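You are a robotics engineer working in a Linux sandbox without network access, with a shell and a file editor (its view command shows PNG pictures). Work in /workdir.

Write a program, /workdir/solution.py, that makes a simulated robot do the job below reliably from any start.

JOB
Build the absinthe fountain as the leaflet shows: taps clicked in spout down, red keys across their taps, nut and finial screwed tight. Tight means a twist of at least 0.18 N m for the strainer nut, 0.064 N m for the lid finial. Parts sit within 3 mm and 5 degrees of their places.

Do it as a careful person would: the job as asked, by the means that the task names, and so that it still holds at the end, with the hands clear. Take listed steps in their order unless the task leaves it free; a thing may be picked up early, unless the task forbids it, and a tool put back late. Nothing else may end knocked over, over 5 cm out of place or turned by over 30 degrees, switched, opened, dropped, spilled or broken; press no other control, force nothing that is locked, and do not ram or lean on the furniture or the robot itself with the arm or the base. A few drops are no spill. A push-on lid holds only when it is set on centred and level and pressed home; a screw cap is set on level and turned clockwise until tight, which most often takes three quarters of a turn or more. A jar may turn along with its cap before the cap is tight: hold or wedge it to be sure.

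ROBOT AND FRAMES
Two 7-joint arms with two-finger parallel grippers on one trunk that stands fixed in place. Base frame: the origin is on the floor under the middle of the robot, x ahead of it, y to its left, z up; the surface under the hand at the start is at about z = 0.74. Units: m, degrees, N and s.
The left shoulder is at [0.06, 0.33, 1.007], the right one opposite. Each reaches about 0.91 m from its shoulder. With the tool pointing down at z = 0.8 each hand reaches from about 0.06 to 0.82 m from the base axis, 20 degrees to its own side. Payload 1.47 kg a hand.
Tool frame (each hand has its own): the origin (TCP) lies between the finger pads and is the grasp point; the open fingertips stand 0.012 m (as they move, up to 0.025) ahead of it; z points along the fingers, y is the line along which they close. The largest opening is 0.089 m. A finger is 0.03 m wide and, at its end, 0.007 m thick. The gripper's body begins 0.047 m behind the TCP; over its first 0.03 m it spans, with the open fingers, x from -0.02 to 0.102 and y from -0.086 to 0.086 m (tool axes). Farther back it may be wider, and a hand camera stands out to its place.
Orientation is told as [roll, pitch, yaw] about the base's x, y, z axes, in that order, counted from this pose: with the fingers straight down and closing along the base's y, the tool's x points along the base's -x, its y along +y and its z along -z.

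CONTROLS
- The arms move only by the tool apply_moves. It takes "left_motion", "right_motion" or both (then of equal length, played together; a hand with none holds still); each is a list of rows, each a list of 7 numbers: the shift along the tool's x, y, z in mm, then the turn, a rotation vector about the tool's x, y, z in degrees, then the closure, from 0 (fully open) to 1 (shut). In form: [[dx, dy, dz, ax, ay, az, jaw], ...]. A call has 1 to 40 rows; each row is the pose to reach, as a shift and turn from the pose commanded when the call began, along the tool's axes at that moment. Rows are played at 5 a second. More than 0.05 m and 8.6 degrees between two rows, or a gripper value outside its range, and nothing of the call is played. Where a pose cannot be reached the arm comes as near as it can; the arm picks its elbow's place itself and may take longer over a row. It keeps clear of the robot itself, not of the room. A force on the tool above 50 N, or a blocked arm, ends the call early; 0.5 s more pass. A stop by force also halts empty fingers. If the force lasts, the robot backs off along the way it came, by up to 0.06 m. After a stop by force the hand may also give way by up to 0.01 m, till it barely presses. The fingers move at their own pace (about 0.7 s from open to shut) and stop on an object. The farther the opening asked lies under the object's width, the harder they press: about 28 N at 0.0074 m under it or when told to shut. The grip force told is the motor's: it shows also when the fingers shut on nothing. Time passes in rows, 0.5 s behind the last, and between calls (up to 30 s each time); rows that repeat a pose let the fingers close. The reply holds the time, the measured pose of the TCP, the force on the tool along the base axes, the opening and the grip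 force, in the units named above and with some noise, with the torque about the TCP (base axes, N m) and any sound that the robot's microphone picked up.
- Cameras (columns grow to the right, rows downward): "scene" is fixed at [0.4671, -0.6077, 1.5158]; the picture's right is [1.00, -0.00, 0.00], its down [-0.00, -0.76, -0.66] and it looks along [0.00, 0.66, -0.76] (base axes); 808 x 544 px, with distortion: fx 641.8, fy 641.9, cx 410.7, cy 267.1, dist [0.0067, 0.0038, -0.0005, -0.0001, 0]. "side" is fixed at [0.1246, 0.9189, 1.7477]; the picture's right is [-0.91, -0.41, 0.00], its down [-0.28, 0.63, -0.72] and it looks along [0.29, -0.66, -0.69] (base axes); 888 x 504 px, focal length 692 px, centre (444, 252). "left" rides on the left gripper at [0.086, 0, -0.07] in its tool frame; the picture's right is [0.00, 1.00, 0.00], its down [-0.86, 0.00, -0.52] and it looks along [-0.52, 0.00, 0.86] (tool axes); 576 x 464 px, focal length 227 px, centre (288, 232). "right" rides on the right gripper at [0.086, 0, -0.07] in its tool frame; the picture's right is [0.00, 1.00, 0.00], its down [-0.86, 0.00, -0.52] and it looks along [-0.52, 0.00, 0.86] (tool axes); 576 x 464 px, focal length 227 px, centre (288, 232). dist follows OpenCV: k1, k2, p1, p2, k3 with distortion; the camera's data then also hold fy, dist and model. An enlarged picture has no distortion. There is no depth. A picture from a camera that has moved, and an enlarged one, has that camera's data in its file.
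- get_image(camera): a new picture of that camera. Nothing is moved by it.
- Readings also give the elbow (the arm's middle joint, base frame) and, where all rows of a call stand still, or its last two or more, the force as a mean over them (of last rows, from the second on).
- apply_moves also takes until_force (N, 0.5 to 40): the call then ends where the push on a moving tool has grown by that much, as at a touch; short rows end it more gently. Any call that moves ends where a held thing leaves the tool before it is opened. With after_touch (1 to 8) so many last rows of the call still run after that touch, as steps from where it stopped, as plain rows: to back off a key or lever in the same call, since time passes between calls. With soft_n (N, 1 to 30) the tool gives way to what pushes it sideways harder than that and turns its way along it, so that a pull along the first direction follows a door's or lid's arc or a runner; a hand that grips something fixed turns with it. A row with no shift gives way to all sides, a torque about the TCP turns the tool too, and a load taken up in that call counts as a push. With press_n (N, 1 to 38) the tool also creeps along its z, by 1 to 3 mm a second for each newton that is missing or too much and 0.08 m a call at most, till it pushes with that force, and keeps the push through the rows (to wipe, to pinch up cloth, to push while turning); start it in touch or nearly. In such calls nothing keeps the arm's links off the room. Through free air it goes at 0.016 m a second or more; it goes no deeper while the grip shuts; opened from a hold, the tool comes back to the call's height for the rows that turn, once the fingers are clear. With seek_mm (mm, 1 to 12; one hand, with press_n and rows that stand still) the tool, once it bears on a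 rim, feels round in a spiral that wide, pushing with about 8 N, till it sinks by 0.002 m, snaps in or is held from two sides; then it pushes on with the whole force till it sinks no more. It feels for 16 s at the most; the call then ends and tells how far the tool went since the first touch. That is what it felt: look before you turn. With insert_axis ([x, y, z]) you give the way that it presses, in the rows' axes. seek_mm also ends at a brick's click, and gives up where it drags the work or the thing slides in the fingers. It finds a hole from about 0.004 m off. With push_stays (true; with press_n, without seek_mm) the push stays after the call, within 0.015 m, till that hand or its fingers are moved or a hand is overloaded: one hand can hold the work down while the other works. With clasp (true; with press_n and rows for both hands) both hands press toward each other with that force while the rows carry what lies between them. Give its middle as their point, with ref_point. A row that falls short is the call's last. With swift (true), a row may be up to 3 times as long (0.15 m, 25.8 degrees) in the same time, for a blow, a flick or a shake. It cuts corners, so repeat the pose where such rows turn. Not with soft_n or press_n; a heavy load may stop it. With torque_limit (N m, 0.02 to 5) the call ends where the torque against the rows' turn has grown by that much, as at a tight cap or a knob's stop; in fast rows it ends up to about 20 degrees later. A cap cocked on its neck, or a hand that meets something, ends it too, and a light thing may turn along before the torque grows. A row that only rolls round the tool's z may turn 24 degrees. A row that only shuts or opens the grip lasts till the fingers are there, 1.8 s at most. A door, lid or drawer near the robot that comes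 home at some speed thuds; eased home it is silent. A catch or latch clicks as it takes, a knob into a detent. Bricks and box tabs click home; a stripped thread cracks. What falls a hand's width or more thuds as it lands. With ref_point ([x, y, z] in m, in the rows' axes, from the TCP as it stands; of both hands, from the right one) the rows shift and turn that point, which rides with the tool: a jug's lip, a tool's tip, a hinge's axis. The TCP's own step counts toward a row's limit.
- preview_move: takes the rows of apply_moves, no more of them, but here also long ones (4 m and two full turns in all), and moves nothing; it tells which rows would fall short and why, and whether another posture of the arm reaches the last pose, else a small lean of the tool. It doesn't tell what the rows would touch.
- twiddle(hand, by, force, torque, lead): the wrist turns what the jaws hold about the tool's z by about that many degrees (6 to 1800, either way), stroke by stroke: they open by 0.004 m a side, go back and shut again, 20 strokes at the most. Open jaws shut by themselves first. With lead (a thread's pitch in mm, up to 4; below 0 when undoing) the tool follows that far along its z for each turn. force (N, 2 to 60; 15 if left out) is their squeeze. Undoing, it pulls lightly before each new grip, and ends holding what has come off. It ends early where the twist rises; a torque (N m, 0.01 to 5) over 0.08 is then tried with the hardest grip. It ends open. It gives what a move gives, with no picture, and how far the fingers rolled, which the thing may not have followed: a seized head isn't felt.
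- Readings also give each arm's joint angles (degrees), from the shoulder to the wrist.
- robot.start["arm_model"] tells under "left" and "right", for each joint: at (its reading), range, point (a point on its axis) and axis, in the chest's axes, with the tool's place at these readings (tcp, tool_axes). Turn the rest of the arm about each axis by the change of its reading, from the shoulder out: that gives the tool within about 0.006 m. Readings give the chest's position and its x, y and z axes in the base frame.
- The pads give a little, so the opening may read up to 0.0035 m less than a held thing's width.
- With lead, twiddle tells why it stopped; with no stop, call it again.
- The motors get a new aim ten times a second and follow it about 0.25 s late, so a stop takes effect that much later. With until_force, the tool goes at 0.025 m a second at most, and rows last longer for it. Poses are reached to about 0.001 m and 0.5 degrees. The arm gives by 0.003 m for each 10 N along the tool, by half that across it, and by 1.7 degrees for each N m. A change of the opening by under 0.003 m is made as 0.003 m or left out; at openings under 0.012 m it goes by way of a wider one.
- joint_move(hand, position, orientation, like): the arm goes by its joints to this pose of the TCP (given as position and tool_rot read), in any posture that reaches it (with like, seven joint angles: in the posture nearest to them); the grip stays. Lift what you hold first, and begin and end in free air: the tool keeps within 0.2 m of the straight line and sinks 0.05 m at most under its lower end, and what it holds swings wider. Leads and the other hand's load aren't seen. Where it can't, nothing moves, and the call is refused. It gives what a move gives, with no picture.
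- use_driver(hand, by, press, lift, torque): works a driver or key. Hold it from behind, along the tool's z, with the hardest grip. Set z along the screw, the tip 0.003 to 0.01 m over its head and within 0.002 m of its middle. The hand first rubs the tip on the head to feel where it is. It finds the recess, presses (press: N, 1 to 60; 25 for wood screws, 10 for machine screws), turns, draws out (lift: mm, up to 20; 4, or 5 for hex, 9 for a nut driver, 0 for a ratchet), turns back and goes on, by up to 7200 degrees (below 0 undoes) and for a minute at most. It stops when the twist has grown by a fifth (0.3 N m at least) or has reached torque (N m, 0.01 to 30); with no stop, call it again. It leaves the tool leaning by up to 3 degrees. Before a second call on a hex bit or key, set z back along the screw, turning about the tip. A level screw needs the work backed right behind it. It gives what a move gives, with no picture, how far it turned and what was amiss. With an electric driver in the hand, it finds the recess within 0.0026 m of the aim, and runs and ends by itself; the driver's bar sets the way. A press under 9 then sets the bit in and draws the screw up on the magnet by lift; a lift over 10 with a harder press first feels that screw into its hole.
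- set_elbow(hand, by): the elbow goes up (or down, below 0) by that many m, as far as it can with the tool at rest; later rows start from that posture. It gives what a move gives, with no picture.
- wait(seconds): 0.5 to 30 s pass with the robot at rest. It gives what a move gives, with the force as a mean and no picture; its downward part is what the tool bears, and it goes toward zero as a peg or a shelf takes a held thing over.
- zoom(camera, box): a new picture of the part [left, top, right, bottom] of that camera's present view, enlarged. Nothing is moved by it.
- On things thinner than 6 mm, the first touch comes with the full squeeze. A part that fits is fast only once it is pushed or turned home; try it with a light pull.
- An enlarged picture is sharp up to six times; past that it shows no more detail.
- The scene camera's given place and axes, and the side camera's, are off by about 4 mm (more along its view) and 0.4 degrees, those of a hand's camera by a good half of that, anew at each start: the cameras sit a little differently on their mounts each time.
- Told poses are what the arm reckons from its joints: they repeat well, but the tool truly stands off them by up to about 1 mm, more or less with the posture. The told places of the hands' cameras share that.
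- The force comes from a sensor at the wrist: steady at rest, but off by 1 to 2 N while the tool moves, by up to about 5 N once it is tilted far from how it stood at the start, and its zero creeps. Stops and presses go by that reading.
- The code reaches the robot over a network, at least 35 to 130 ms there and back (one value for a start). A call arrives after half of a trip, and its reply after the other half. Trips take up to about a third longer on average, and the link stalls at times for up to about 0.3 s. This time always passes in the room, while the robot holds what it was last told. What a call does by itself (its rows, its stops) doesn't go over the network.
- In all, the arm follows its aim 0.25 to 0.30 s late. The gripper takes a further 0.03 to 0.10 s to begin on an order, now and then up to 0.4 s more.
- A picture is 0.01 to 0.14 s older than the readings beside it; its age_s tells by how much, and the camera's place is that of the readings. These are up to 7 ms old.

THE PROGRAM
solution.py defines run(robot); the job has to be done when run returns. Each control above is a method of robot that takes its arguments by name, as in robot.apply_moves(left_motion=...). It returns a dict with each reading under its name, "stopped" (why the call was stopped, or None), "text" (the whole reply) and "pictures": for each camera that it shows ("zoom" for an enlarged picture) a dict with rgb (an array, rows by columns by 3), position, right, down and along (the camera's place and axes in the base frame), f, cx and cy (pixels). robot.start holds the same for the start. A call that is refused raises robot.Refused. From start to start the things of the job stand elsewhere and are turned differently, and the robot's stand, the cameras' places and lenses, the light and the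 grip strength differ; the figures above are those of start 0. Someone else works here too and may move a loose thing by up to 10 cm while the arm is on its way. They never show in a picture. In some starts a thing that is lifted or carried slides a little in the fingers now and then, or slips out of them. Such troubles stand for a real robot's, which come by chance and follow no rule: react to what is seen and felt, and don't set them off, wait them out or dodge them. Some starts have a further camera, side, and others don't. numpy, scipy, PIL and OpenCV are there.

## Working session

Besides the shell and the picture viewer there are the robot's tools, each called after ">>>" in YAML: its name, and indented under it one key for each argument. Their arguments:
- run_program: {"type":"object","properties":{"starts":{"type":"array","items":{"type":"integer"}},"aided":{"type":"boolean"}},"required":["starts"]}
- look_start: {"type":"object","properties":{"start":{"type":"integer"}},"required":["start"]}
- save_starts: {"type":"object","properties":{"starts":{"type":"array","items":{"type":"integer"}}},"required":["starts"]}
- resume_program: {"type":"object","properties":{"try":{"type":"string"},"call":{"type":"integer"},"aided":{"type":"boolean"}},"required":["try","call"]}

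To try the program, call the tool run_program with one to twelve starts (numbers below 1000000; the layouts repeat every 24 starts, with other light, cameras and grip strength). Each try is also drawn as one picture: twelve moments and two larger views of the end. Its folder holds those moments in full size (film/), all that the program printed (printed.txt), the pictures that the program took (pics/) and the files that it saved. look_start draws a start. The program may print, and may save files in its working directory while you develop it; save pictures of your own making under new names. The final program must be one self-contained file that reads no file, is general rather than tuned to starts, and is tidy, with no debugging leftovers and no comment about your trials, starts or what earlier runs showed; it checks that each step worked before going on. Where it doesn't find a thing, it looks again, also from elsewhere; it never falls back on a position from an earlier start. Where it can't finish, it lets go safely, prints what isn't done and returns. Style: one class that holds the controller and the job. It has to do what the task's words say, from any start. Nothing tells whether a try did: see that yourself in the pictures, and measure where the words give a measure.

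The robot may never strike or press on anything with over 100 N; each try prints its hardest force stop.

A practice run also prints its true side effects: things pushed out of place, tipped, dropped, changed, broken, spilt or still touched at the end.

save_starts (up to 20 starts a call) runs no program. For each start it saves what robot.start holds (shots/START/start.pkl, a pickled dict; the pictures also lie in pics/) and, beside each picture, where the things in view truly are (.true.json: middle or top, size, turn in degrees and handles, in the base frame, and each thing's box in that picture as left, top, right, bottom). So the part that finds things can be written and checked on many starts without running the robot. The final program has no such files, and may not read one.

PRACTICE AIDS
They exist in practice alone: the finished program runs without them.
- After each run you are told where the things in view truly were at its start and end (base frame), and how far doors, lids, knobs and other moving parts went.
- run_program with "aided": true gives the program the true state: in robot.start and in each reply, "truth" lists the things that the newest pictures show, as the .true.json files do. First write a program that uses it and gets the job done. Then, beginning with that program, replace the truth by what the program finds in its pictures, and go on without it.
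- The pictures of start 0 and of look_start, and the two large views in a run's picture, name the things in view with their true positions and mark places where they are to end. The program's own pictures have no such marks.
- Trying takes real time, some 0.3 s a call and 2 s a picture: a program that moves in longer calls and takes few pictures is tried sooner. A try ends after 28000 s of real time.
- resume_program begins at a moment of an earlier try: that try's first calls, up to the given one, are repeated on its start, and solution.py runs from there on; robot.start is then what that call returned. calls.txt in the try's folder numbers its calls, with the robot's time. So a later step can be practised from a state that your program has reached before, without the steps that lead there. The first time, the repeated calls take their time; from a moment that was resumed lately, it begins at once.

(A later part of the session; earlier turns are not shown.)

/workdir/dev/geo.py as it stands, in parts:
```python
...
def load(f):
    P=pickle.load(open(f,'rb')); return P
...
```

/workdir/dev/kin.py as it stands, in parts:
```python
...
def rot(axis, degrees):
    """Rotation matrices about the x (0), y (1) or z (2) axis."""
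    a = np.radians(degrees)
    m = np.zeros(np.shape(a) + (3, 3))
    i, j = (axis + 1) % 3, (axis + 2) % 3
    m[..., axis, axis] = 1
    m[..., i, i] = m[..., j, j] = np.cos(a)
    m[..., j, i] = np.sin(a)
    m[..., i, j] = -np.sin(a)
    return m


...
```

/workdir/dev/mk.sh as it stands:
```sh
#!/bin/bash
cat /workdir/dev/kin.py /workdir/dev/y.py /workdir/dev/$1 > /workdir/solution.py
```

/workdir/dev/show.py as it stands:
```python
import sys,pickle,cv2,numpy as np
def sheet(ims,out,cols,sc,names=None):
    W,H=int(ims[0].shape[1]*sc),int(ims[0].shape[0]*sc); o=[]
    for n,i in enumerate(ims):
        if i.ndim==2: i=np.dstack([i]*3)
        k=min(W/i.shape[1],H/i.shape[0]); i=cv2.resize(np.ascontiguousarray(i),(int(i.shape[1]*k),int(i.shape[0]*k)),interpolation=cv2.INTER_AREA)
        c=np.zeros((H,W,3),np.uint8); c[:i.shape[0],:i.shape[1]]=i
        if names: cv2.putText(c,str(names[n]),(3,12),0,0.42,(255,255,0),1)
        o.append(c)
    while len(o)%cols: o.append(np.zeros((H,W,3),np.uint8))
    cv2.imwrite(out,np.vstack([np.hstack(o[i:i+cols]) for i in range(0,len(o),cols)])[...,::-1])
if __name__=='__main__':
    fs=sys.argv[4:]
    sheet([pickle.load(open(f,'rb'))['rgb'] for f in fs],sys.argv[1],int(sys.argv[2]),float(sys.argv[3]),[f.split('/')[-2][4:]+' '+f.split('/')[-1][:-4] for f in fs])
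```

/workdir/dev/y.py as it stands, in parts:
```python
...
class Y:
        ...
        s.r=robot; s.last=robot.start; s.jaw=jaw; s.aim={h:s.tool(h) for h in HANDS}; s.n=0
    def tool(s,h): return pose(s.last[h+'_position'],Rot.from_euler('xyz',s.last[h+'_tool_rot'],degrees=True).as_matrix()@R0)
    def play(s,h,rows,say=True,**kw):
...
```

View /workdir/tmp/s1.png

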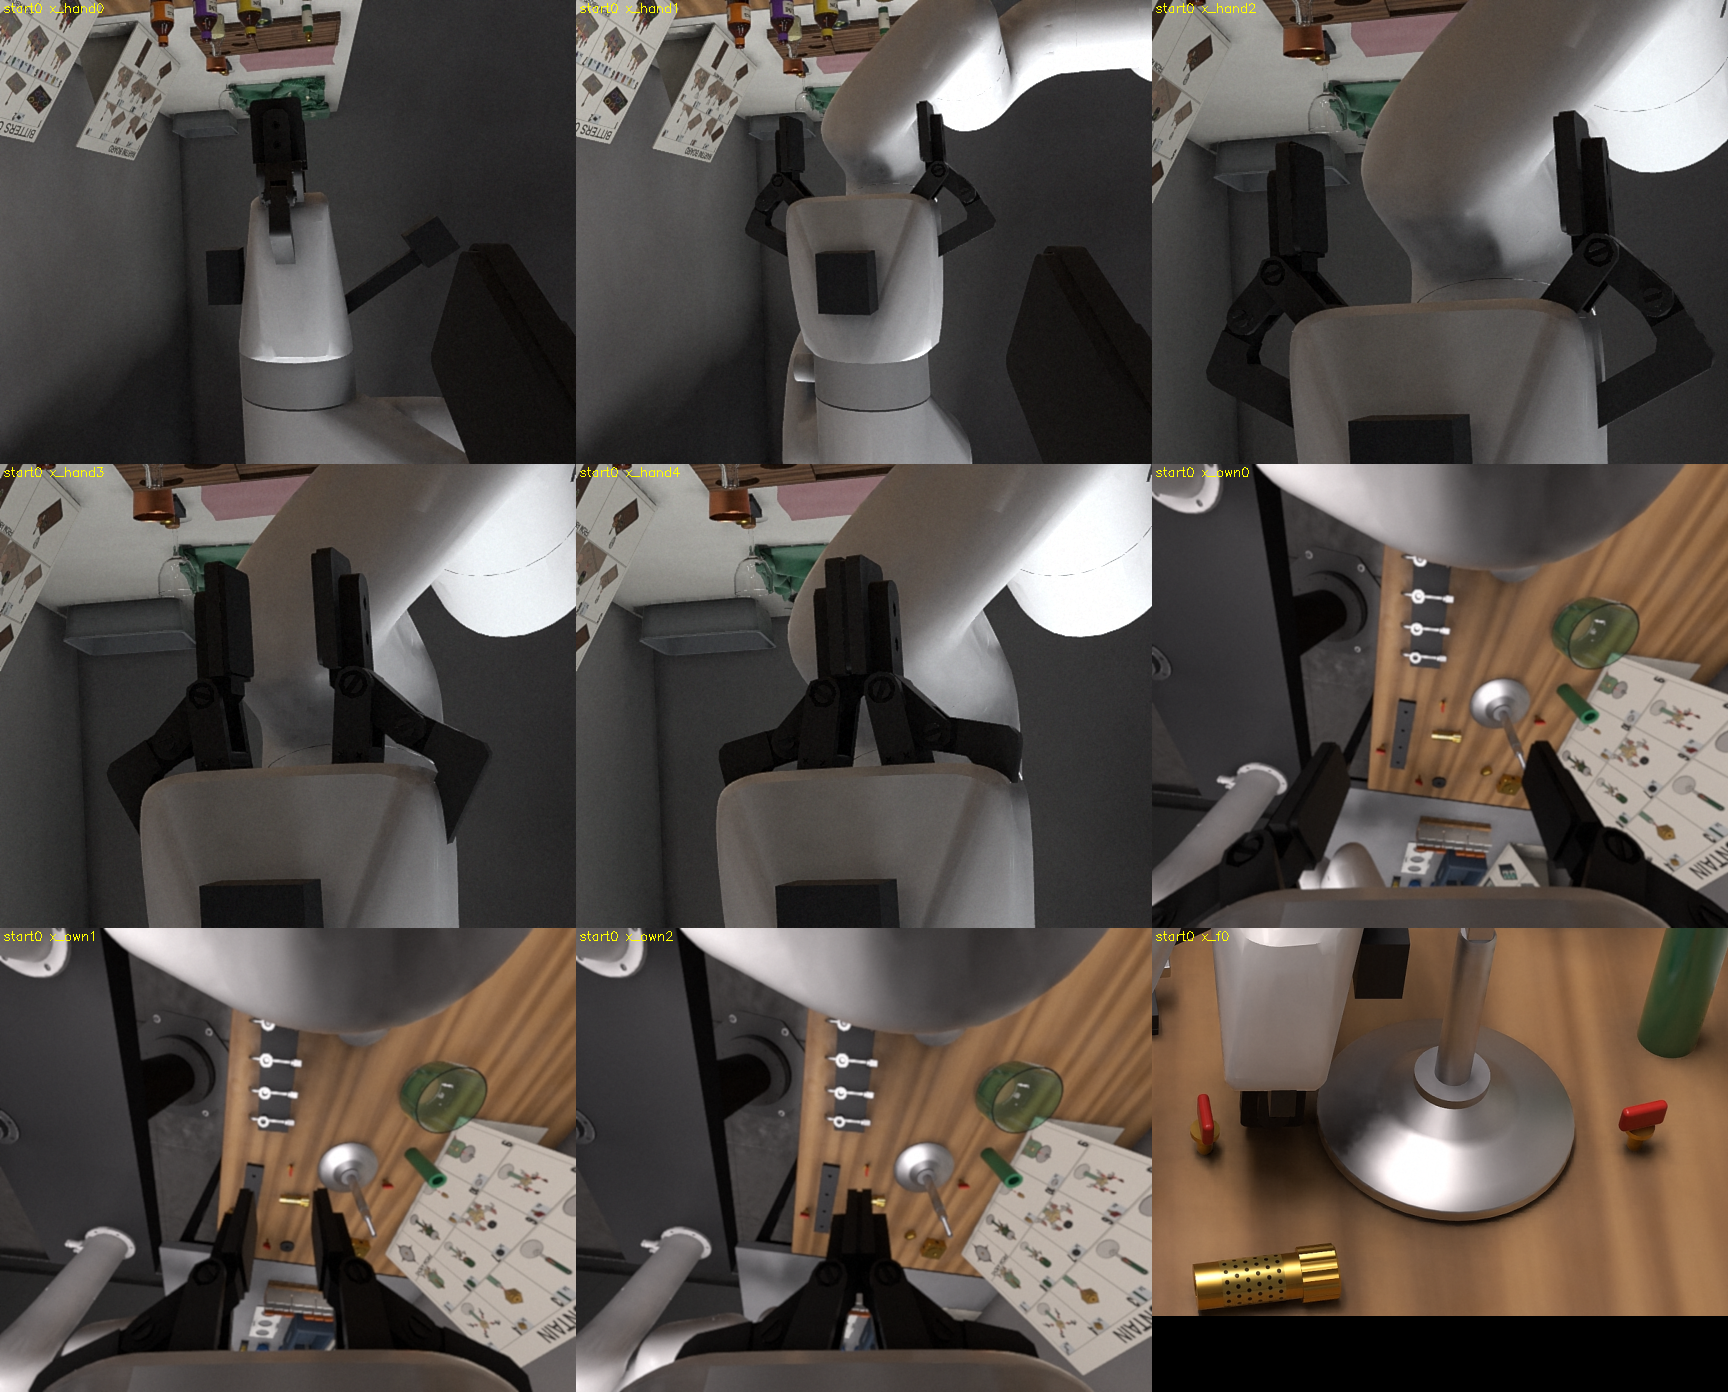

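```bash
mkdir -p /workdir/src; cd /workdir; cat > src/a_geometry.py <<'EOF'
"""Builds the absinthe fountain with two arms, guided by the hand cameras and the wrist forces."""
from itertools import product
from types import SimpleNamespace as Record

import cv2
import numpy as np
from scipy import ndimage
from scipy.spatial.transform import Rotation

MM = 0.001
X, Y, Z = np.eye(3)


# ---------------------------------------------------------------- poses

def rot(axis, degrees):
    """Rotation matrices about the x (0), y (1) or z (2) axis."""
    a = np.radians(degrees)
    m = np.zeros(np.shape(a) + (3, 3))
    i, j = (axis + 1) % 3, (axis + 2) % 3
    m[..., axis, axis] = 1
    m[..., i, i] = m[..., j, j] = np.cos(a)
    m[..., j, i] = np.sin(a)
    m[..., i, j] = -np.sin(a)
    return m


def pose(position=(0, 0, 0), rotation=np.eye(3)):
    position, rotation = np.asarray(position, float), np.asarray(rotation, float)
    m = np.zeros(np.broadcast_shapes(position.shape[:-1], rotation.shape[:-2]) + (4, 4))
    m[..., :3, :3], m[..., :3, 3], m[..., 3, 3] = rotation, position, 1
    return m


def shift(x=0.0, y=0.0, z=0.0):
    """A shift given in millimetres."""
    return pose(np.stack(np.broadcast_arrays(x, y, z), -1) * MM)


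def turn(axis, degrees):
    return pose(rotation=rot(axis, degrees))


def apply(frame, points):
    return np.asarray(points) @ frame[:3, :3].T + frame[:3, 3]


def unit(vectors):
    return vectors / (np.linalg.norm(vectors, axis=-1, keepdims=True) + 1e-12)


def wrap(degrees):
    return (degrees + 180.0) % 360.0 - 180.0


def heading(vector):
    return np.degrees(np.arctan2(vector[..., 1], vector[..., 0]))


def angle(a, b):
    return np.degrees(np.arccos(np.clip((unit(a) * unit(b)).sum(-1), -1, 1)))


def difference(a, b):
    """Shift (m) and rotation vector (degrees) that lead from pose a to pose b, in a's axes."""
    d = np.linalg.inv(a) @ b
    return d[:3, 3], Rotation.from_matrix(d[:3, :3]).as_rotvec(degrees=True)


def between(a, b, step, swing):
    """Poses along the straight way from a to b, at most step (m) and swing (degrees) apart."""
    d, r = difference(a, b)
    n = max(1, int(np.ceil(max(np.linalg.norm(d) / step, np.linalg.norm(r) / swing) - 1e-6)))
    t = np.arange(1, n + 1)[:, None] / n
    return a @ pose(d * t, Rotation.from_rotvec(r * t, degrees=True).as_matrix())


# ---------------------------------------------------------------- solids: boxes and cone frustums

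SOLID = np.dtype([("frame", float, (4, 4)), ("size", float, 3), ("round", bool), ("rims", bool, 2), ("colour", "U6")])


def box(colour, x, y, z):
    """A box between the given limits (mm); a flat one is an outline drawn on a face."""
    limits = np.array([x, y, z], float) * MM
    return np.array([(pose(limits.mean(1)), np.ptp(limits, axis=1) / 2, False, (True, True), colour)], SOLID)


def lathe(colour, *profile):
    """A body of revolution from its (radius, height) profile in mm; gentle bends are not edges."""
    profile = np.array(profile, float) * MM
    steps = np.diff(profile, axis=0)
    sharp = np.r_[True, angle(steps[1:], steps[:-1]) > 25, True]
    return np.array([(pose(Z * (a[1] + b[1]) / 2), (a[0], b[0], (b[1] - a[1]) / 2), True, sharp[i:i + 2], colour)
                     for i, (a, b) in enumerate(zip(profile, profile[1:])) if b[1] > a[1]], SOLID)


def rod(colour, radius, low, high):
    return lathe(colour, (radius, low), (radius, high))


def ring(radius, height):
    """A circle drawn on a face."""
    return np.array([(shift(z=height), (radius * MM, radius * MM, 0), True, (True, False), "")], SOLID)


def moved(frame, solids):
    solids = solids.copy()
    solids["frame"] = frame @ solids["frame"]
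    return solids


def join(*solids):
    return np.concatenate(solids)


def local(solids, points):
    """The points in each solid's own frame: (solids, points, 3)."""
    return (points[None] - solids["frame"][:, None, :3, 3]) @ solids["frame"][:, :3, :3]


def distance(solids, points):
    """Distance of each point from each solid, below zero inside: (solids, points)."""
    x, y, z = np.moveaxis(local(solids, points), -1, 0)
    a, b, h = solids["size"].T[:, :, None]
    slope = (b - a) / (2 * h + 1e-9)
    radial = (np.hypot(x, y) - (a + b) / 2 - slope * np.clip(z, -h, h)) / np.hypot(1, slope * (np.abs(z) < h))
    u, v = np.abs(x) - a, np.abs(y) - b
    flat = np.where((u > 0) & (v > 0), np.hypot(u, v), np.maximum(u, v))
    u, v = np.where(solids["round"][:, None], radial, flat), np.abs(z) - h
    return np.where((u > 0) & (v > 0), np.hypot(u, v), np.maximum(u, v))


def hidden(solids, eye, points, grow):
    """Which points the solids, grown by that much, hide from the eye."""
    solids = solids[(solids["size"] + grow > 0).all(1) & (solids["size"] > 0).all(1)]
    start = local(solids, points)
    ray = local(solids, eye[None]) - start + 1e-12
    size = solids["size"][:, None] + grow
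    limit = np.where(solids["round"][:, None, None] & [True, True, False], 1.0, size)
    low, high = (-limit - start) / ray, (limit - start) / ray
    enter = np.maximum(np.minimum(low, high).max(-1), 0)
    leave = np.minimum(np.maximum(low, high).min(-1), 1)
    slope = (size[..., 1] - size[..., 0]) / (2 * size[..., 2])
    radius, widening = size[..., :2].mean(-1) + slope * start[..., 2], slope * ray[..., 2]
    a = (ray[..., :2] ** 2).sum(-1) - widening ** 2
    b = (ray[..., :2] * start[..., :2]).sum(-1) - radius * widening
    c = (start[..., :2] ** 2).sum(-1) - radius ** 2
    t = np.stack([enter, leave, np.clip(-b / (np.abs(a) + 1e-12), enter, leave)])
    within = (a * t * t + 2 * b * t + c).min(0) < 0
    return ((enter < leave) & (within | ~solids["round"][:, None])).any(0)


def spaced(length, spacing, least=1):
    """Fractions that divide a length evenly."""
    n = max(least, int(np.ceil(length / spacing)))
    return (np.arange(n) + 0.5) / n


def circle(radius, height, spacing):
    a = 2 * np.pi * spaced(2 * np.pi * radius, spacing, 8)
    return np.stack([radius * np.cos(a), radius * np.sin(a), np.full(len(a), height)], 1)


def surface(solids, spacing=5 * MM):
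    """Points on the solids; glass is open at its ends."""
    points = []
    for frame, size, is_round, _, colour in solids[(solids["size"] > 0).all(1)]:
        a, b, h = size
        if is_round:
            levels = np.linspace(0, 1, int(np.hypot(2 * h, b - a) / spacing) + 2)
            rings = [(a + (b - a) * t, h * (2 * t - 1)) for t in levels]
            rings += [(r, h) for r in np.arange(spacing / 2, b - spacing / 2, spacing) if colour != "glass"]
            own = np.vstack([circle(r, z, spacing) for r, z in rings])
        else:
            axes = [np.linspace(-s, s, int(2 * s / spacing) + 2) for s in size]
            own = np.stack(np.meshgrid(*axes), -1).reshape(-1, 3)
            own = own[(np.abs(own) > size - 1e-9).any(1)]
        points.append(apply(frame, own))
    return np.vstack(points)


def edges(solids, eye, spacing):
    """Points and tangents along the creases and outlines that the solids show to the eye."""
    points, tangents = [np.zeros((0, 3))], [np.zeros((0, 3))]
    for (frame, size, is_round, rims, _), seen in zip(solids, local(solids, eye[None])[:, 0]):
        a, b, h = size
        lines, curves = [], []
        if is_round:
            for p in [circle(r, z, spacing) for r, z, sharp in zip((a, b), (-h, h), rims) if sharp]:
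                curves.append((p, unit(np.cross(Z, p))))
            graze = (a + (b - a) * (seen[2] + h) / (2 * h)) / (np.hypot(*seen[:2]) + 1e-9) if h else 1
            for side in (-1, 1) if abs(graze) < 1 else ():
                out = rot(2, heading(seen) + side * np.degrees(np.arccos(graze)))[:, 0]
                lines.append((out * a - Z * h, out * b + Z * h))
        else:
            corners = np.unique(np.array(list(product((-1, 1), repeat=3))) * size, axis=0)
            lines = [(p, q) for i, p in enumerate(corners) for q in corners[:i] if (p != q).sum() == 1]
        for p, q in lines:
            t = spaced(np.linalg.norm(q - p), spacing)[:, None]
            curves.append((p + (q - p) * t, np.tile(unit(q - p), (len(t), 1))))
        points += [apply(frame, p) for p, _ in curves]
        tangents += [t @ frame[:3, :3].T for _, t in curves]
    points, tangents = np.vstack(points), np.vstack(tangents)
    shown = ~hidden(solids[solids["colour"] != "glass"], eye, points, -0.1 * MM)
    return points[shown], tangents[shown]
EOF
cat > src/b_robot.py <<'EOF'


# ---------------------------------------------------------------- the robot's body

HANDS = ("left", "right")
OTHER = {"left": "right", "right": "left"}
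SIDE = {"left": 1.0, "right": -1.0}
UPPER_ARM = np.array([0.0525, 0.0, 0.293])
FOREARM = np.array([-0.0775, 0.0, 0.3425])
WRIST = np.array([-0.076, 0.0, 0.2468])
JOINT_LOW = np.array([-175.0, -116, -175, -3, -175, -95, -175])
JOINT_HIGH = np.array([175.0, 118, 175, 181, 175, 178, 175])
DOWN = np.diag([-1.0, 1.0, -1.0])
FULL_OPENING = 88.7
CAMERA = pose((0.086, 0, -0.07), rot(1, -31.1) @ rot(2, 90))


def mirror(hand):
    return np.array([-SIDE[hand], 1] * 3 + [-SIDE[hand]])


def forward(hand, shoulder, joints):
    """Tool pose, elbow and wrist of an arm."""
    q = np.asarray(joints, float) * mirror(hand)
    r = rot(2, q[..., 0]) @ rot(1, q[..., 1]) @ rot(2, q[..., 2])
    elbow = shoulder + r @ UPPER_ARM
    r = r @ rot(1, q[..., 3])
    wrist = elbow + r @ FOREARM
    r = r @ rot(2, q[..., 4]) @ rot(1, q[..., 5])
    return pose(wrist + r @ WRIST, r @ rot(2, q[..., 6] + 180)), elbow, wrist


def inverse(hand, shoulder, tools, step=5.0):
    """Postures that reach the tool poses, sampled over the last joint: (index of the pose, joints, elbow)."""
    q7 = np.arange(-170.0, 170.1, step)
    d = np.einsum("nji,nj->ni", tools[:, :3, :3], tools[:, :3, 3] - shoulder)
    d6 = np.einsum("kij,nj->nki", rot(2, q7 + 180), d) - WRIST
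    a, b = np.linalg.norm(UPPER_ARM), np.linalg.norm(FOREARM)
    bend = ((d6 ** 2).sum(-1) - a * a - b * b) / (2 * a * b)
    n, k = np.nonzero(np.abs(bend) < 1)
    d6 = d6[n, k]
    q4 = np.degrees(np.arccos(bend[n, k]) + np.arctan2(*UPPER_ARM[::2]) - np.arctan2(*FOREARM[::2]))
    d4 = rot(1, -q4) @ UPPER_ARM + FOREARM
    ratio = d4[:, 2] / np.hypot(d6[:, 0], d6[:, 2])
    keep = np.tile(np.nonzero(np.abs(ratio) < 1)[0], 2)
    sign = np.repeat([1.0, -1.0], len(keep) // 2)
    n, q7, q4, d4, d6 = n[keep], q7[k[keep]], q4[keep], d4[keep], d6[keep]
    q6 = wrap(np.degrees(sign * np.arccos(ratio[keep]) - np.arctan2(d6[:, 0], d6[:, 2])))
    q5 = wrap(180 - heading(np.einsum("nij,nj->ni", rot(1, q6), d6)))
    r = tools[n, :3, :3] @ rot(2, -q7 - 180) @ rot(1, -q6) @ rot(2, -q5) @ rot(1, -q4)
    q1 = heading(r[:, :, 2])
    q2 = np.degrees(np.arccos(np.clip(r[:, 2, 2], -1, 1)))
    q3 = np.degrees(np.arctan2(r[:, 2, 1], -r[:, 2, 0]))
    back = np.abs(q3) > 90
    q = np.stack([wrap(q1 + 180 * back), np.where(back, -q2, q2), wrap(q3 + 180 * back), q4, q5, q6, q7], 1)
    return n, q * mirror(hand), shoulder + r @ UPPER_ARM


def fingertip(opening):
    """How far the fingertips stand ahead of the TCP (mm)."""
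    return np.sqrt(54.7 ** 2 - (opening / 2 - 9) ** 2) - 29.6


def link(a, b, width, depth):
    """A bar of the finger linkage from (y, z) to (y, z)."""
    span = np.subtract(b, a)
    frame = shift(0, *a) @ turn(0, heading(span))
    return moved(frame, box("black", (-depth, depth), (-width, np.linalg.norm(span) + width), (-width, width)))


def pads(opening):
    y, tip = opening / 2, fingertip(opening)
    pad = join(box("black", (-15, 15), (y, y + 2), (tip - 37, tip - 1)),
               box("black", (-16, 16), (y + 2, y + 7), (tip - 38, tip)))
    return join(pad, moved(turn(2, 180), pad))


def gripper(opening):
    """The hand's solids in the tool frame."""
    y, tip = opening / 2, fingertip(opening)
    pivot = (y + 11, tip - 46)
    finger = join(box("black", (-9, 9), (y + 7, y + 15), (tip - 46, tip - 9)),
                  link(pivot, (20, -75.6), 6.5, 15), link(pivot, (y + 40, tip - 70), 7, 8),
                  link((y + 40, tip - 70), (35, -90), 7, 7))
    return join(pads(opening), finger, moved(turn(2, 180), finger),
                box("white", (-27, 27), (-53, 53), (-80, -47)), box("white", (-39, 39), (-53, 53), (-155, -80)),
                rod("white", 45, -260, -155), box("black", (-56, -29), (-20, 20), (-116, -79)),
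                moved(CAMERA, join(box("black", (-14, 14), (-14, 14), (-27, -2)))),
                moved(shift(37, 0, -120) @ turn(1, 57), box("black", (-5, 5), (-8, 8), (0, 60))))
EOF
cat > dev/lib.py <<'EOF'
import glob,pickle,json,sys
sys.path.insert(0,'/workdir/dev')
from show import sheet
for f in sorted(glob.glob('/workdir/src/[a-d]_*.py')): exec(compile(open(f).read(),f,'exec'))
def loadp(f): return pickle.load(open(f,'rb'))
def toolof(P,h):
    L=P['read']; return pose(L[h+'_position'],Rotation.from_euler('xyz',L[h+'_tool_rot'],degrees=True).as_matrix()@DOWN)
def camof(P): return pose(P['position'],np.stack([P['right'],P['down'],P['along']],1))
def proj(P,pts,C=None):
    C=camof(P) if C is None else C
    p=(pts-C[:3,3])@C[:3,:3]; return p[...,:2]/p[...,2:]*P['f']+[P['cx'],P['cy']]
def draw(P,solids,C=None,sc=1,gain=1,col=(0,255,0),im=None,sp=1*MM):
    C=camof(P) if C is None else C
    if im is None: im=cv2.resize((255*(P['rgb']/255.)**(1/gain)).astype(np.uint8),None,fx=sc,fy=sc,interpolation=cv2.INTER_CUBIC)
    p,t=edges(solids,C[:3,3],sp); p=p[(p-C[:3,3])@C[:3,2]>0.01]
    for u,v in proj(P,p,C)*sc:
        if 0<=u<im.shape[1] and 0<=v<im.shape[0]: im[int(v),int(u)]=col
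    return im
EOF
cat > tmp/t.py <<'EOF'
from lib import *
ims=[]
for n in 'hand0 hand1 hand2 hand3 own0 own1'.split():
    P=loadp(f'/workdir/runs/006_start0/x_{n}.pkl'); T=toolof(P,'left')
    if n=='own0': print(np.linalg.inv(T)@camof(P),CAMERA)
    ims.append(draw(P,moved(T,gripper(P['read']['left_grip_width']*1000)),gain=2))
sheet(ims,'/workdir/tmp/s1.png',3,1)
EOF
PYTHONPATH=dev python3 tmp/t.py
```

```text
Traceback (most recent call last):
  File "/workdir/tmp/t.py", line 1, in <module>
    from lib import *
  File "/workdir/dev/lib.py", line 3, in <module>
    from show import sheet
  File "/workdir/dev/show.py", line 1, in <module>
    import sys,pickle,cv2,numpy as np
ModuleNotFoundError: No module named 'cv2'
```

View /workdir/tmp/s1.png

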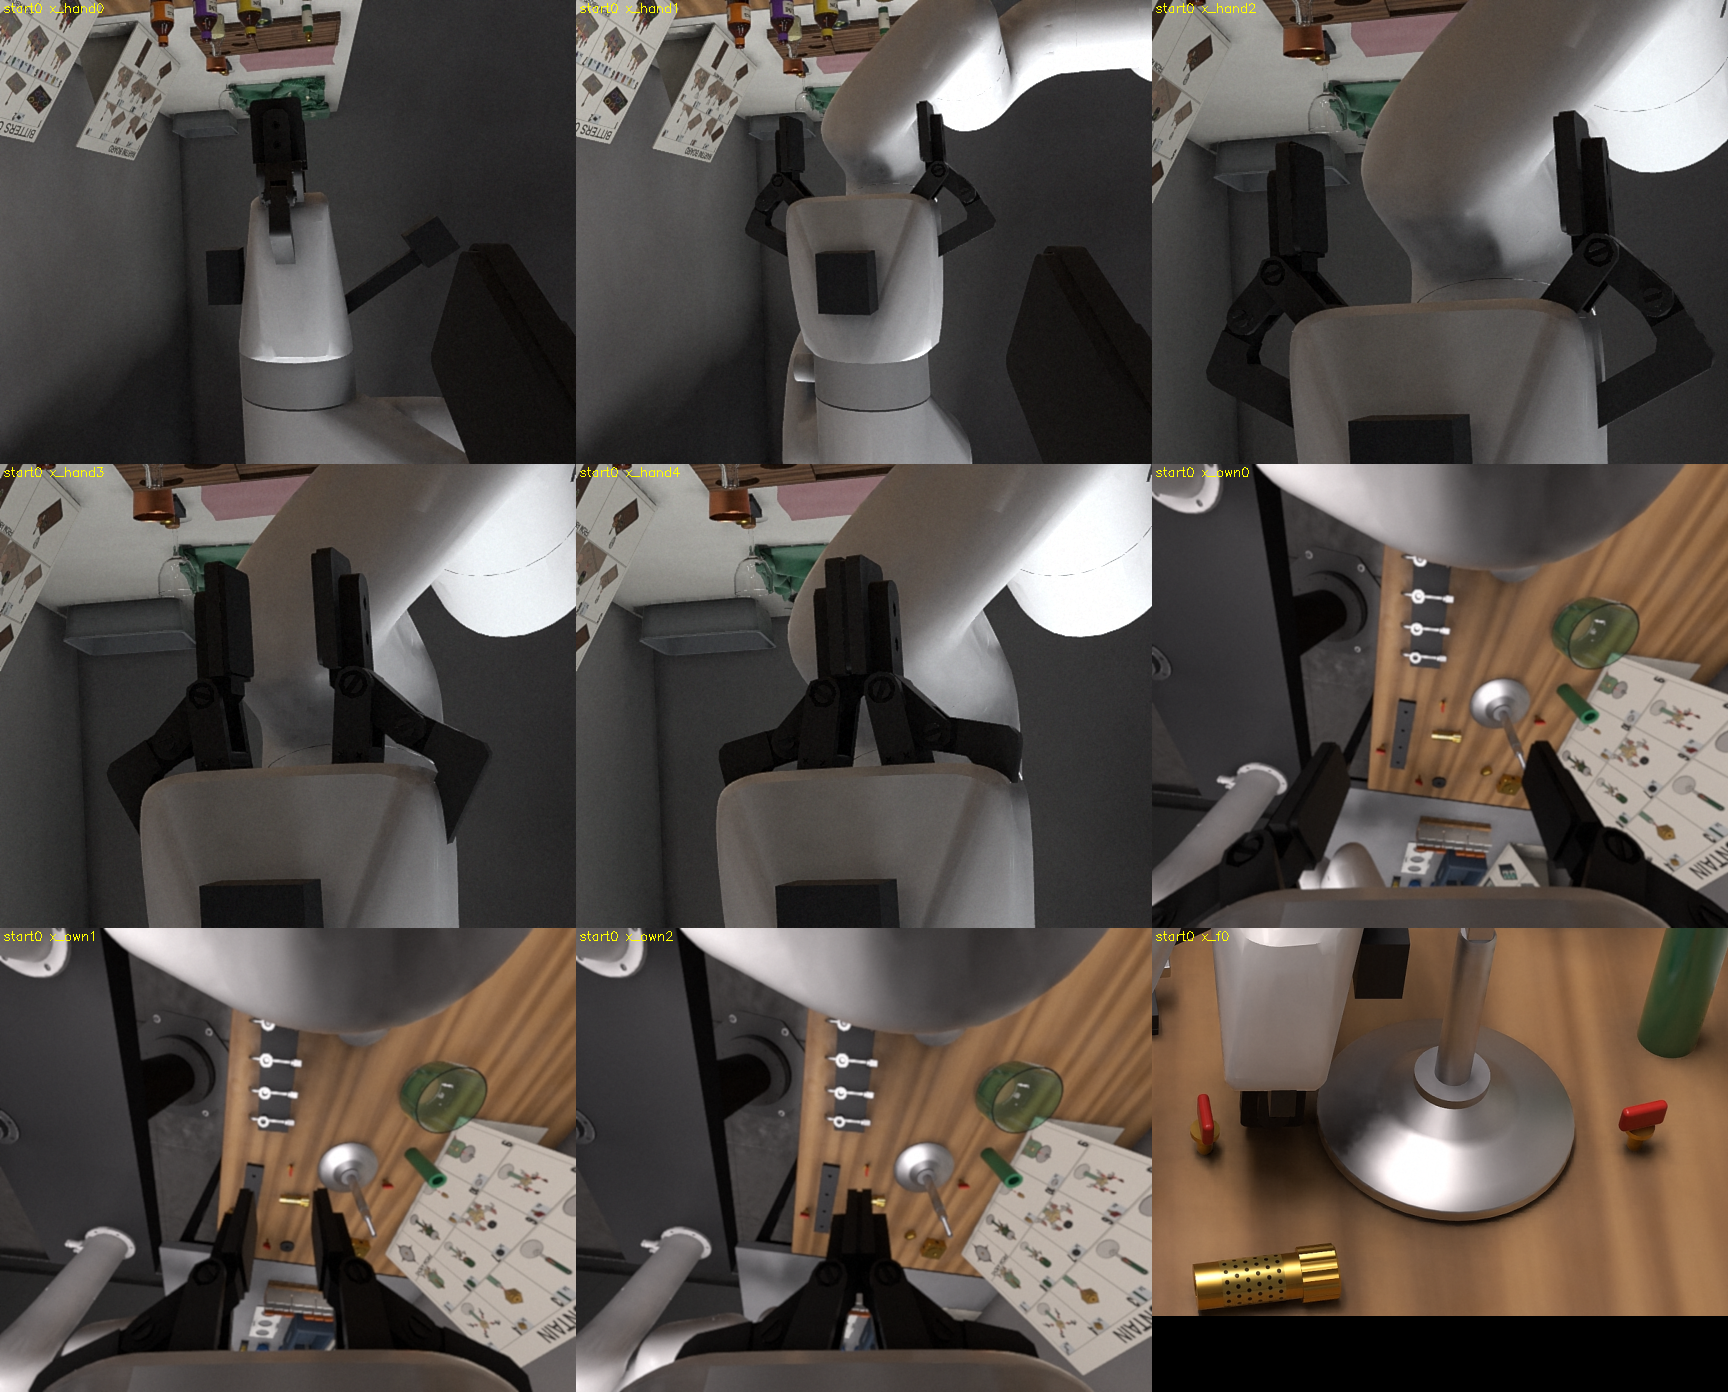

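```bash
cd /workdir; mv tmp/t.py dev/t.py; python3 dev/t.py && python3 -c "
import cv2; i=cv2.imread('/workdir/tmp/s1.png'); print(i.shape)"
```

```text
Traceback (most recent call last):
  File "/workdir/dev/t.py", line 4, in <module>
    P=loadp(f'/workdir/runs/006_start0/x_{n}.pkl'); T=toolof(P,'left')
                                                      ~~~~~~^^^^^^^^^^
  File "/workdir/dev/lib.py", line 7, in toolof
    L=P['read']; return pose(L[h+'_position'],Rotation.from_euler('xyz',L[h+'_tool_rot'],degrees=True).as_matrix()@DOWN)
                             ~^^^^^^^^^^^^^^^
KeyError: 'left_position'
```

```bash
cd /workdir; python3 -c "
import pickle
for n in ['hand0','hand3','own0']:
    P=pickle.load(open(f'runs/006_start0/x_{n}.pkl','rb'));print({k:v for k,v in P.items() if k not in('rgb',)})"; cat runs/006_start0/printed.txt | cut -c1-200 | head -20
```

```text
{'position': array([ 0.4289, -0.2278,  1.1547]), 'right': array([-0.9809,  0.1899,  0.0435]), 'down': array([0.0653, 0.1103, 0.9917]), 'along': array([ 0.1835,  0.9756, -0.1206]), 'f': 602.9, 'cx': 199.7, 'cy': 138.8, 'age_s': 0.04, 'read': {'stopped': None, '2.65 times; it has an f, cx and cy of its own': ''}, 'box': [np.float64(212.76006728917767), np.float64(179.74713829892), np.float64(429.7183068229449), np.float64(354.51905347889914)]}
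{'position': array([ 0.4279, -0.2279,  1.1561]), 'right': array([-0.9805,  0.192 ,  0.0409]), 'down': array([0.0632, 0.1113, 0.9917]), 'along': array([ 0.1859,  0.975 , -0.1213]), 'f': 1226.2, 'cx': 116.1, 'cy': 192.9, 'age_s': 0.048, 'read': {'stopped': None, '5.40 times; it has an f, cx and cy of its own': ''}, 'box': [np.float64(266.47401354927115), np.float64(196.27444765430565), np.float64(373.1863391605375), np.float64(282.2371543967147)]}
{'position': array([0.4333, 0.2835, 1.1694]), 'right': array([ 0.9786,  0.206 , -0.0032]), 'down': array([ 0.1777, -0.8354,  0.5201]), 'along': array([ 0.1045, -0.5095, -0.8541]), 'f': 227.1, 'cx': 288.0, 'cy': 232.0, 'age_s': 0.049, 'read': {'stopped': None, 'taken': ''}, 'box': None}
t=1.1 left p=[0.45, 0.1999, 1.1005] r=[-0.1, 0.0, 0.0] F=[-0.4, -0.3, 0.2] M=[0.04, -0.06, 0.0] w=0.0887 g=0.0 err=[ 0.  -0.1  0.5]  
t=4.3 right p=[0.451, -0.1213, 1.1778] r=[4.2, -51.9, 75.8] F=[0.1, 0.3, -0.3] M=[-0.01, 0.05, 0.0] w=0.0887 g=0.0 err=[  1.  -25.6 -29. ]  
t=7.5 left p=[0.4497, 0.1992, 1.0995] r=[-0.2, -0.2, -78.2] F=[0.2, 0.2, 0.1] M=[-0.04, 0.04, 0.0] w=0.0887 g=0.2 err=[ 0.  -1.5 -0.4]  
t=9.3 left p=[0.4498, 0.1999, 1.0998] r=[-0.2, -0.2, -78.1] F=[0.1, 0.2, 0.1] M=[-0.04, 0.02, 0.0] w=0.0299 g=0.0   
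t=11.0 left p=[0.4498, 0.1999, 1.0998] r=[-0.2, -0.2, -78.1] F=[0.2, 0.1, 0.1] M=[-0.03, 0.04, 0.0] w=0.0 g=23.2   
t=14.3 right p=[0.4202, -0.2493, 1.0996] r=[-0.3, 0.1, -0.1] F=[0.0, 0.1, 0.0] M=[-0.02, 0.01, 0.01] w=0.0887 g=0.0 err=[ 0.2  0.7 -0.4]  
t=18.2 left p=[0.5296, 0.0352, 0.7747] r=[0.4, 0.1, -0.1] F=[0.0, 0.2, 0.1] M=[-0.02, 0.0, 0.0] w=0.0 g=22.9 err=[-0.4  1.2 -0.3]  
t=20.0 left p=[0.5415, 0.0355, 0.7756] r=[0.4, 0.1, 0.0] F=[-0.2, 0.1, 0.1] M=[0.03, -0.02, 0.01] w=0.0 g=23.3 err=[-58.5   1.5   0.6] stopped in row 5 (left hand): the force on the tool changed by as
t=22.2 left p=[0.4994, 0.0346, 0.9991] r=[0.2, -0.1, -0.1] F=[0.1, 0.2, -0.4] M=[-0.02, 0.02, 0.0] w=0.0 g=22.9 err=[-0.6  0.6 -0.9]  
```

```bash
cd /workdir; cat > dev/t.py <<'EOF'
from lib import *
ims=[]
R=lambda r:Rotation.from_euler('xyz',r,degrees=True).as_matrix()@DOWN
A=pose([0.45,0.1999,1.1005],R([-0.1,0,0])); B=pose([0.4497,0.1992,1.0995],R([-.2,-.2,-78.2]))
for n,T,w in [('hand0',A,88.7),('hand1',B,88.7),('hand2',B,88.7),('hand3',B,30),('own0',B,88.7),('own1',B,30)]:
    P=loadp(f'/workdir/runs/006_start0/x_{n}.pkl')
    if n=='own0': print(np.round(np.linalg.inv(T)@camof(P),4),'\n',np.round(CAMERA,4))
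    ims.append(draw(P,moved(T,gripper(w)),gain=2))
sheet(ims,'/workdir/tmp/s1.png',3,1)
P=loadp('/workdir/runs/037_start4/x_fl0.pkl'); print(np.round(np.linalg.inv(toolof(P,'left'))@camof(P),4))
EOF
python3 dev/t.py
```

```text
[[ 1.5000e-03 -8.5590e-01 -5.1710e-01  8.5600e-02]
 [ 1.0001e+00  1.3000e-03  1.1000e-03  9.0000e-04]
 [-3.0000e-04 -5.1710e-01  8.5590e-01 -7.0200e-02]
 [ 0.0000e+00  0.0000e+00  0.0000e+00  1.0000e+00]] 
 [[ 0.     -0.8563 -0.5165  0.086 ]
 [ 1.      0.      0.      0.    ]
 [ 0.     -0.5165  0.8563 -0.07  ]
 [ 0.      0.      0.      1.    ]]
[[-1.900e-03 -8.569e-01 -5.154e-01  8.580e-02]
 [ 1.000e+00 -1.400e-03 -1.300e-03  6.000e-04]
 [ 4.000e-04 -5.154e-01  8.570e-01 -7.040e-02]
 [ 0.000e+00  0.000e+00  0.000e+00  1.000e+00]]
```

View /workdir/tmp/s1.png

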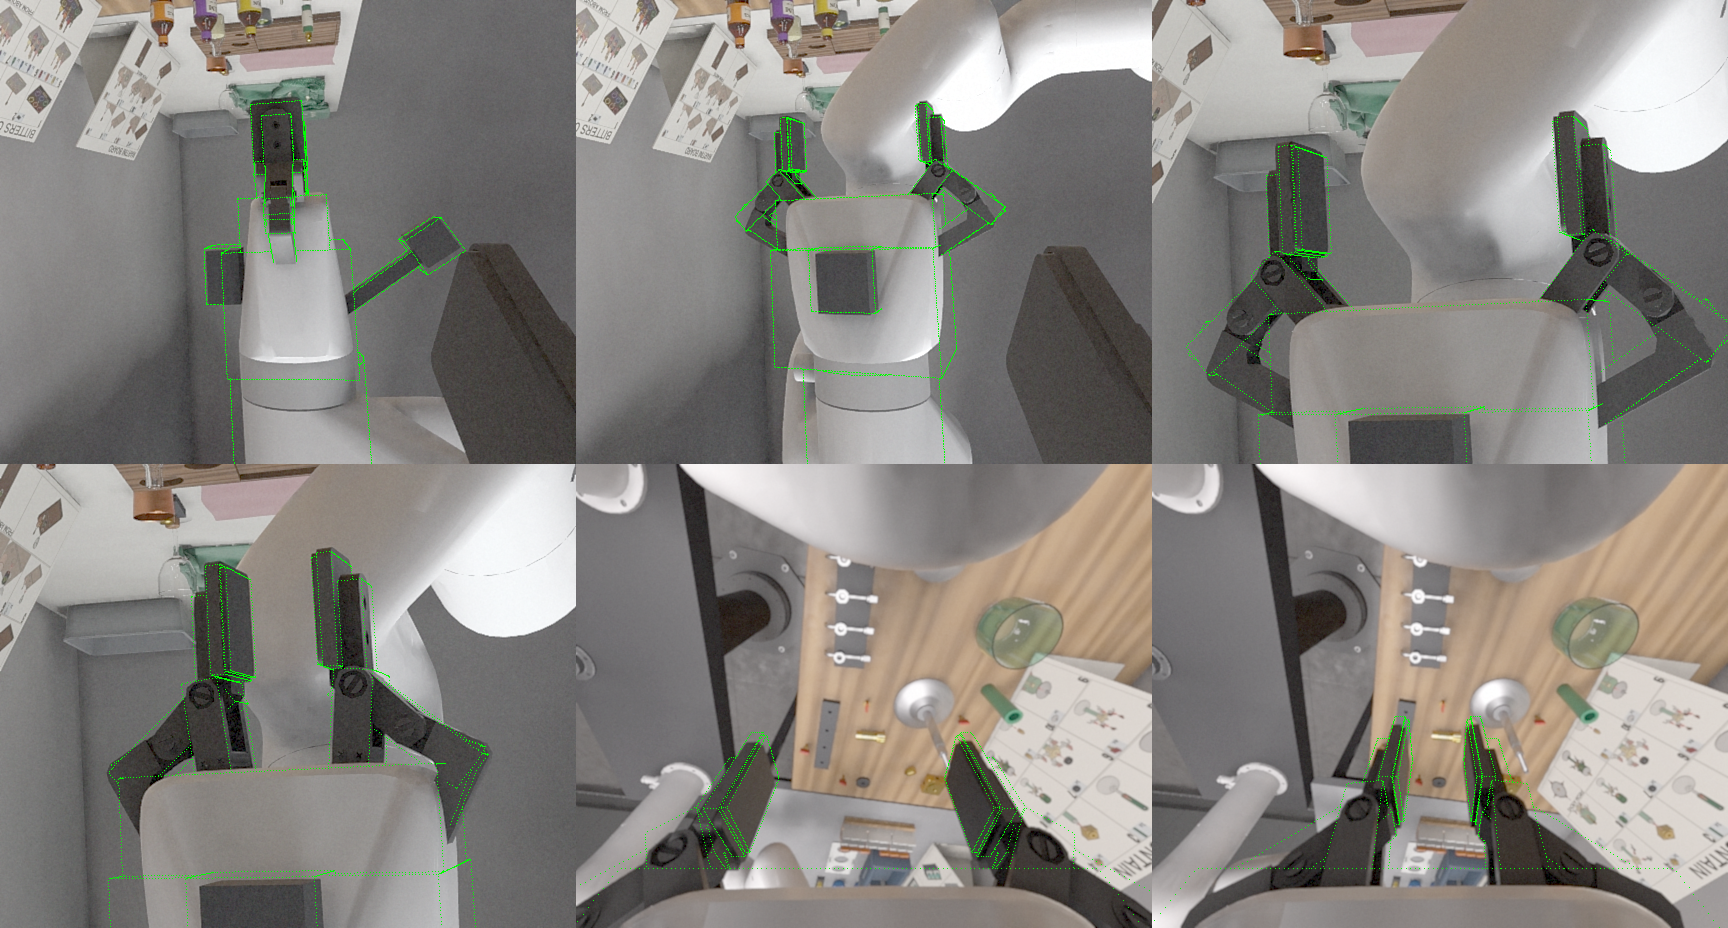

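```bash
cd /workdir; cat > src/d_vision.py <<'EOF'


# ---------------------------------------------------------------- fitting solids to pictures

def make_view(picture, camera, blockers):
    """A picture as log-chroma and log-brightness, with its camera's pose and what stands in the way."""
    r, g, b = np.moveaxis(np.log(cv2.GaussianBlur(picture["rgb"].astype(np.float32), (0, 0), 0.8) + 10), -1, 0)
    return Record(colours=np.dstack([r - g, b - g, (r + g + b) / 5]), camera=camera, eye=camera[:3, 3], f=picture["f"],
                  centre=np.array([picture["cx"], picture["cy"]]) - 0.5, blockers=blockers)


def project(view, points):
    p = (points - view.eye) @ view.camera[:3, :3]
    return (p[..., :2] / np.maximum(p[..., 2:], 1e-3) * view.f + view.centre).astype(np.float32)


def sample(image, pixels):
    """The image's values at these pixels, zero outside of it."""
    values = ndimage.map_coordinates
    if image.ndim == 2:
        return values(image, [pixels[..., 1], pixels[..., 0]], order=1, output=np.float32)
    return np.stack([sample(image[..., i], pixels) for i in range(image.shape[2])], -1)


def in_picture(view, points, border=3):
    pixels = project(view, points)
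    return ((pixels > border) & (pixels < np.array(view.colours.shape[1::-1]) - 1 - border)).all(-1)


def trace(view, solids, blockers, reach):
    """The strongest picture edges within reach of each visible point on the solids' edges."""
    pixel = np.linalg.norm(solids["frame"][:, :3, 3].mean(0) - view.eye) / view.f
    points, tangents = edges(solids, view.eye, max(8 * pixel, MM) if pixel < 0.4 * MM else 3 * pixel)
    normals = np.cross(unit(points - view.eye), tangents)
    keep = in_picture(view, points) & (np.linalg.norm(normals, axis=1) > 0.25)
    keep[keep] = ~hidden(blockers, view.eye, points[keep], 0.3 * MM)
    points, tangents, normals = points[keep], tangents[keep], unit(normals[keep])
    n = int(reach / pixel) + 6
    across = points[:, None] + normals[:, None] * (np.arange(-n, n + 1) * pixel)[:, None]
    colours = sum(sample(view.colours, project(view, across + tangents[:, None] * k * pixel)) for k in (-2, 0, 2)) / 3
    change = np.linalg.norm(colours[:, 2:] - colours[:, :-2], axis=-1)
    left, middle, right = change[:, :-2], change[:, 1:-1], change[:, 2:]
    height = (change - ndimage.grey_opening(change, (1, 9)))[:, 1:-1]
    height *= (middle >= left) & (middle > right) & in_picture(view, across[:, 2:-2], 5)
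    place = np.arange(2 - n, n - 1) + (right - left) / (2 * np.maximum(2 * middle - left - right, 1e-6))
    best = np.argsort(-height, axis=1)[:, :5]
    height = np.take_along_axis(height, best, 1)
    return Record(points=points, normals=normals, pixel=pixel, offsets=np.take_along_axis(place, best, 1) * pixel,
                  strengths=height ** 2 / (height ** 2 + 0.04 ** 2))


def agreement(found, shifts, blur):
    """How well each picture edge agrees with model edges that are shifted along their normals."""
    return found.strengths * np.exp(-0.5 * ((shifts[..., None] - found.offsets) / np.hypot(blur, found.pixel)) ** 2)


def leverage(found, body):
    """How far each edge point moves along its normal for each of the body's free motions."""
    arm = found.points - apply(body.pose, body.pivot)
    return np.hstack([found.normals, np.cross(arm, found.normals)]) @ body.freedom


def nudge(body, amounts):
    motion, pivot = body.freedom @ amounts, apply(body.pose, body.pivot)
    body.pose = pose(pivot + motion[:3], Rotation.from_rotvec(motion[3:]).as_matrix()) @ pose(-pivot) @ body.pose
    body.moved = body.moved + amounts


def make_body(solids, at, shifts, turns, axes=np.eye(3), pivot=None):
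    """Solids to be fitted; shifts (mm) and turns (degrees) tell how unsure the pose is along and about the axes."""
    freedom = np.kron(np.eye(2), axes) * np.r_[np.ones(3) * shifts * MM, np.radians(np.ones(3) * turns)]
    pivot = solids["frame"][:, :3, 3].mean(0) if pivot is None else pivot
    return Record(solids=solids, pose=at, freedom=freedom, pivot=pivot, moved=np.zeros(6), quality=0.0, seen=0)


def fit(views, bodies, slack=0.8 * MM):
    """Moves the bodies onto the edges in the views. Each view but the first may itself be off by the slack."""
    def look(body, reach):
        others = [moved(b.pose, b.solids[b.solids["colour"] != "glass"]) for b in bodies if b is not body]
        return [trace(view, moved(pose(drift) @ body.pose, body.solids),
                      join(view.blockers, *[moved(pose(drift), other) for other in others]), reach)
                for view, drift in zip(views, drifts)]

    drifts = np.zeros((len(views), 3))
    random = np.random.default_rng(0)
    for body in bodies:
        radius = np.linalg.norm(surface(body.solids, 10 * MM) - body.pivot, axis=1).max()
        reach = 2.5 * np.hypot(np.abs(body.freedom[:3]).max(), 0.7 * radius * np.abs(body.freedom[3:]).max())
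        traces = look(body, min(reach, 20 * MM))
        levers = [leverage(found, body) for found in traces]
        count = sum(map(len, levers))
        guesses = random.normal(size=(1200, 6)) * 1.2
        for blur in np.geomspace(max(reach / 8, slack), max(slack / 2, 0.3 * MM), 5):
            scores = -0.004 * count * (guesses ** 2).sum(1)
            for found, lever in zip(traces, levers):
                every = len(lever) // 150 + 1
                few = Record(offsets=found.offsets[::every], strengths=found.strengths[::every], pixel=found.pixel)
                scores += every * agreement(few, guesses @ lever[::every].T, blur).max(-1).sum(-1)
            elite = guesses[np.argsort(-scores)[:20]]
            jitter = np.minimum(0.4, 0.6 * blur / np.sqrt(sum((l ** 2).sum(0) for l in levers) / (count + 1) + 1e-12))
            guesses = np.vstack([elite, np.repeat(elite, 20, 0) + random.normal(size=(400, 6)) * jitter])
        nudge(body, elite[0])

    size = 6 * len(bodies)
    for blurs in ((1.0, 0.7, 0.5), (0.5, 0.3, 0.2), (0.2, 0.2)):
        rows = []
        for i, body in enumerate(bodies):
            for j, found in enumerate(look(body, 2.5 * blurs[0] * MM)):
                lever = np.zeros((len(found.points), size + drifts.size))
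                lever[:, 6 * i:6 * i + 6] = leverage(found, body)
                lever[:, size + 3 * j:size + 3 * j + 3] = found.normals * slack * (j > 0)
                rows.append((body, found, lever))
        before = np.r_[np.concatenate([body.moved for body in bodies]), drifts.ravel() / (slack + 1e-12)]
        step = np.zeros(len(before))
        for blur in blurs:
            normal, pull = np.eye(len(step)), -before
            for _, found, lever in rows:
                match = agreement(found, lever @ step, blur * MM)
                target = np.take_along_axis(found.offsets, match.argmax(1)[:, None], 1)[:, 0]
                weighted = lever.T * match.max(1) / (0.4 * MM + 2 * found.pixel) ** 2
                normal, pull = normal + weighted @ lever, pull + weighted @ target
            step = np.linalg.solve(normal, pull)
        for i, body in enumerate(bodies):
            nudge(body, step[6 * i:6 * i + 6])
        drifts += step[size:].reshape(-1, 3) * slack
    for body in bodies:
        match = np.concatenate([agreement(found, lever @ step, 0.3 * MM).max(1) for b, found, lever in rows if b is body])
        body.quality, body.seen = match.sum() / (len(match) + 5), len(match)
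    return drifts
EOF
cat >> dev/lib.py <<'EOF'
NONE=np.zeros(0,SOLID)
def drawv(v,P,solids,sc=1,gain=1.3,col=(0,255,0),im=None,sp=1*MM,block=None):
    if im is None: im=cv2.resize((255*(P['rgb']/255.)**(1/gain)).astype(np.uint8),None,fx=sc,fy=sc,interpolation=cv2.INTER_CUBIC)
    p,t=edges(solids,v.eye,sp); p=p[(p-v.eye)@v.camera[:3,2]>0.01]
    p=p[~hidden(v.blockers if block is None else block,v.eye,p,0.3*MM)]
    for u,w in (project(v,p)+0.5)*sc:
        if 0<=u<im.shape[1] and 0<=w<im.shape[0]: im[int(w),int(u)]=col
    return im
EOF
cat > dev/t.py <<'EOF'
from lib import *
import time
Cs=[]
for s in range(14):
    S=loadp(f'/workdir/shots/{s}/start.pkl')
    for h in HANDS:
        P=dict(S['pictures'][h]); P['read']=S; Cs.append(np.linalg.inv(toolof(P,h))@camof(P))
print(np.round(np.mean(Cs,0),5),np.std(Cs,0).max(0))
ims=[];out=[]
for s in range(8):
  for h in 'lr':
    Ps=[loadp(f'/workdir/runs/037_start{s}/x_f{h}{i}.pkl') for i in (0,1)]
    vs=[make_view(P,CAMERA,NONE) for P in Ps]
    b=make_body(pads(88.7),np.eye(4),2.5,0); t=time.time()
    fit(vs,[b],0); out.append(b.pose[:3,3]*1000)
    print(s,h,np.round(out[-1],2),round(b.quality,2),b.seen,round(time.time()-t,2))
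    if s in(2,4): ims+=[drawv(v,P,moved(b.pose,b.solids),gain=1.8,sp=.3*MM) for v,P in zip(vs,Ps)]
print(np.mean(out,0),np.std(out,0))
sheet(ims[:6],'/workdir/tmp/s1.png',3,1)
EOF
python3 dev/t.py
```

```text
[[-2.1000e-04 -8.5607e-01 -5.1687e-01  8.5680e-02]
 [ 1.0000e+00  4.0000e-05 -4.7000e-04 -1.3000e-04]
 [ 4.4000e-04 -5.1686e-01  8.5608e-01 -7.0280e-02]
 [ 0.0000e+00  0.0000e+00  0.0000e+00  1.0000e+00]] [0.00101402 0.0009425  0.00088816 0.00044532]
0 l [-0.61 -1.97 -2.69] 0.69 344 0.21
0 r [ 3.69 -0.21 -4.07] 0.69 328 0.19
1 l [ 4.01 -0.93 -4.44] 0.71 323 0.21
1 r [-0.06 -3.6  -2.27] 0.69 340 0.2
2 l [-0.82 -0.45  2.12] 0.71 415 0.25
2 r [0.88 1.49 0.61] 0.72 391 0.23
3 l [ 2.    1.1  -2.81] 0.75 344 0.19
3 r [-1.09 -1.68  1.59] 0.71 398 0.19
4 l [-1.36 -0.24 -1.02] 0.71 371 0.19
4 r [ 1.46 -1.46  3.07] 0.68 428 0.19
5 l [ 0.5  -0.39 -3.39] 0.75 341 0.21
5 r [-1.36 -0.26 -2.63] 0.74 353 0.23
6 l [ 1.54  0.06 -0.6 ] 0.68 372 0.22
6 r [0.73 1.5  1.29] 0.74 396 0.21
7 l [0.82 1.76 0.41] 0.73 383 0.22
7 r [ 3.01  2.92 -4.22] 0.68 325 0.2
[ 0.83248764 -0.14731256 -1.1907689 ] [1.66327014 1.58460914 2.37198699]
```

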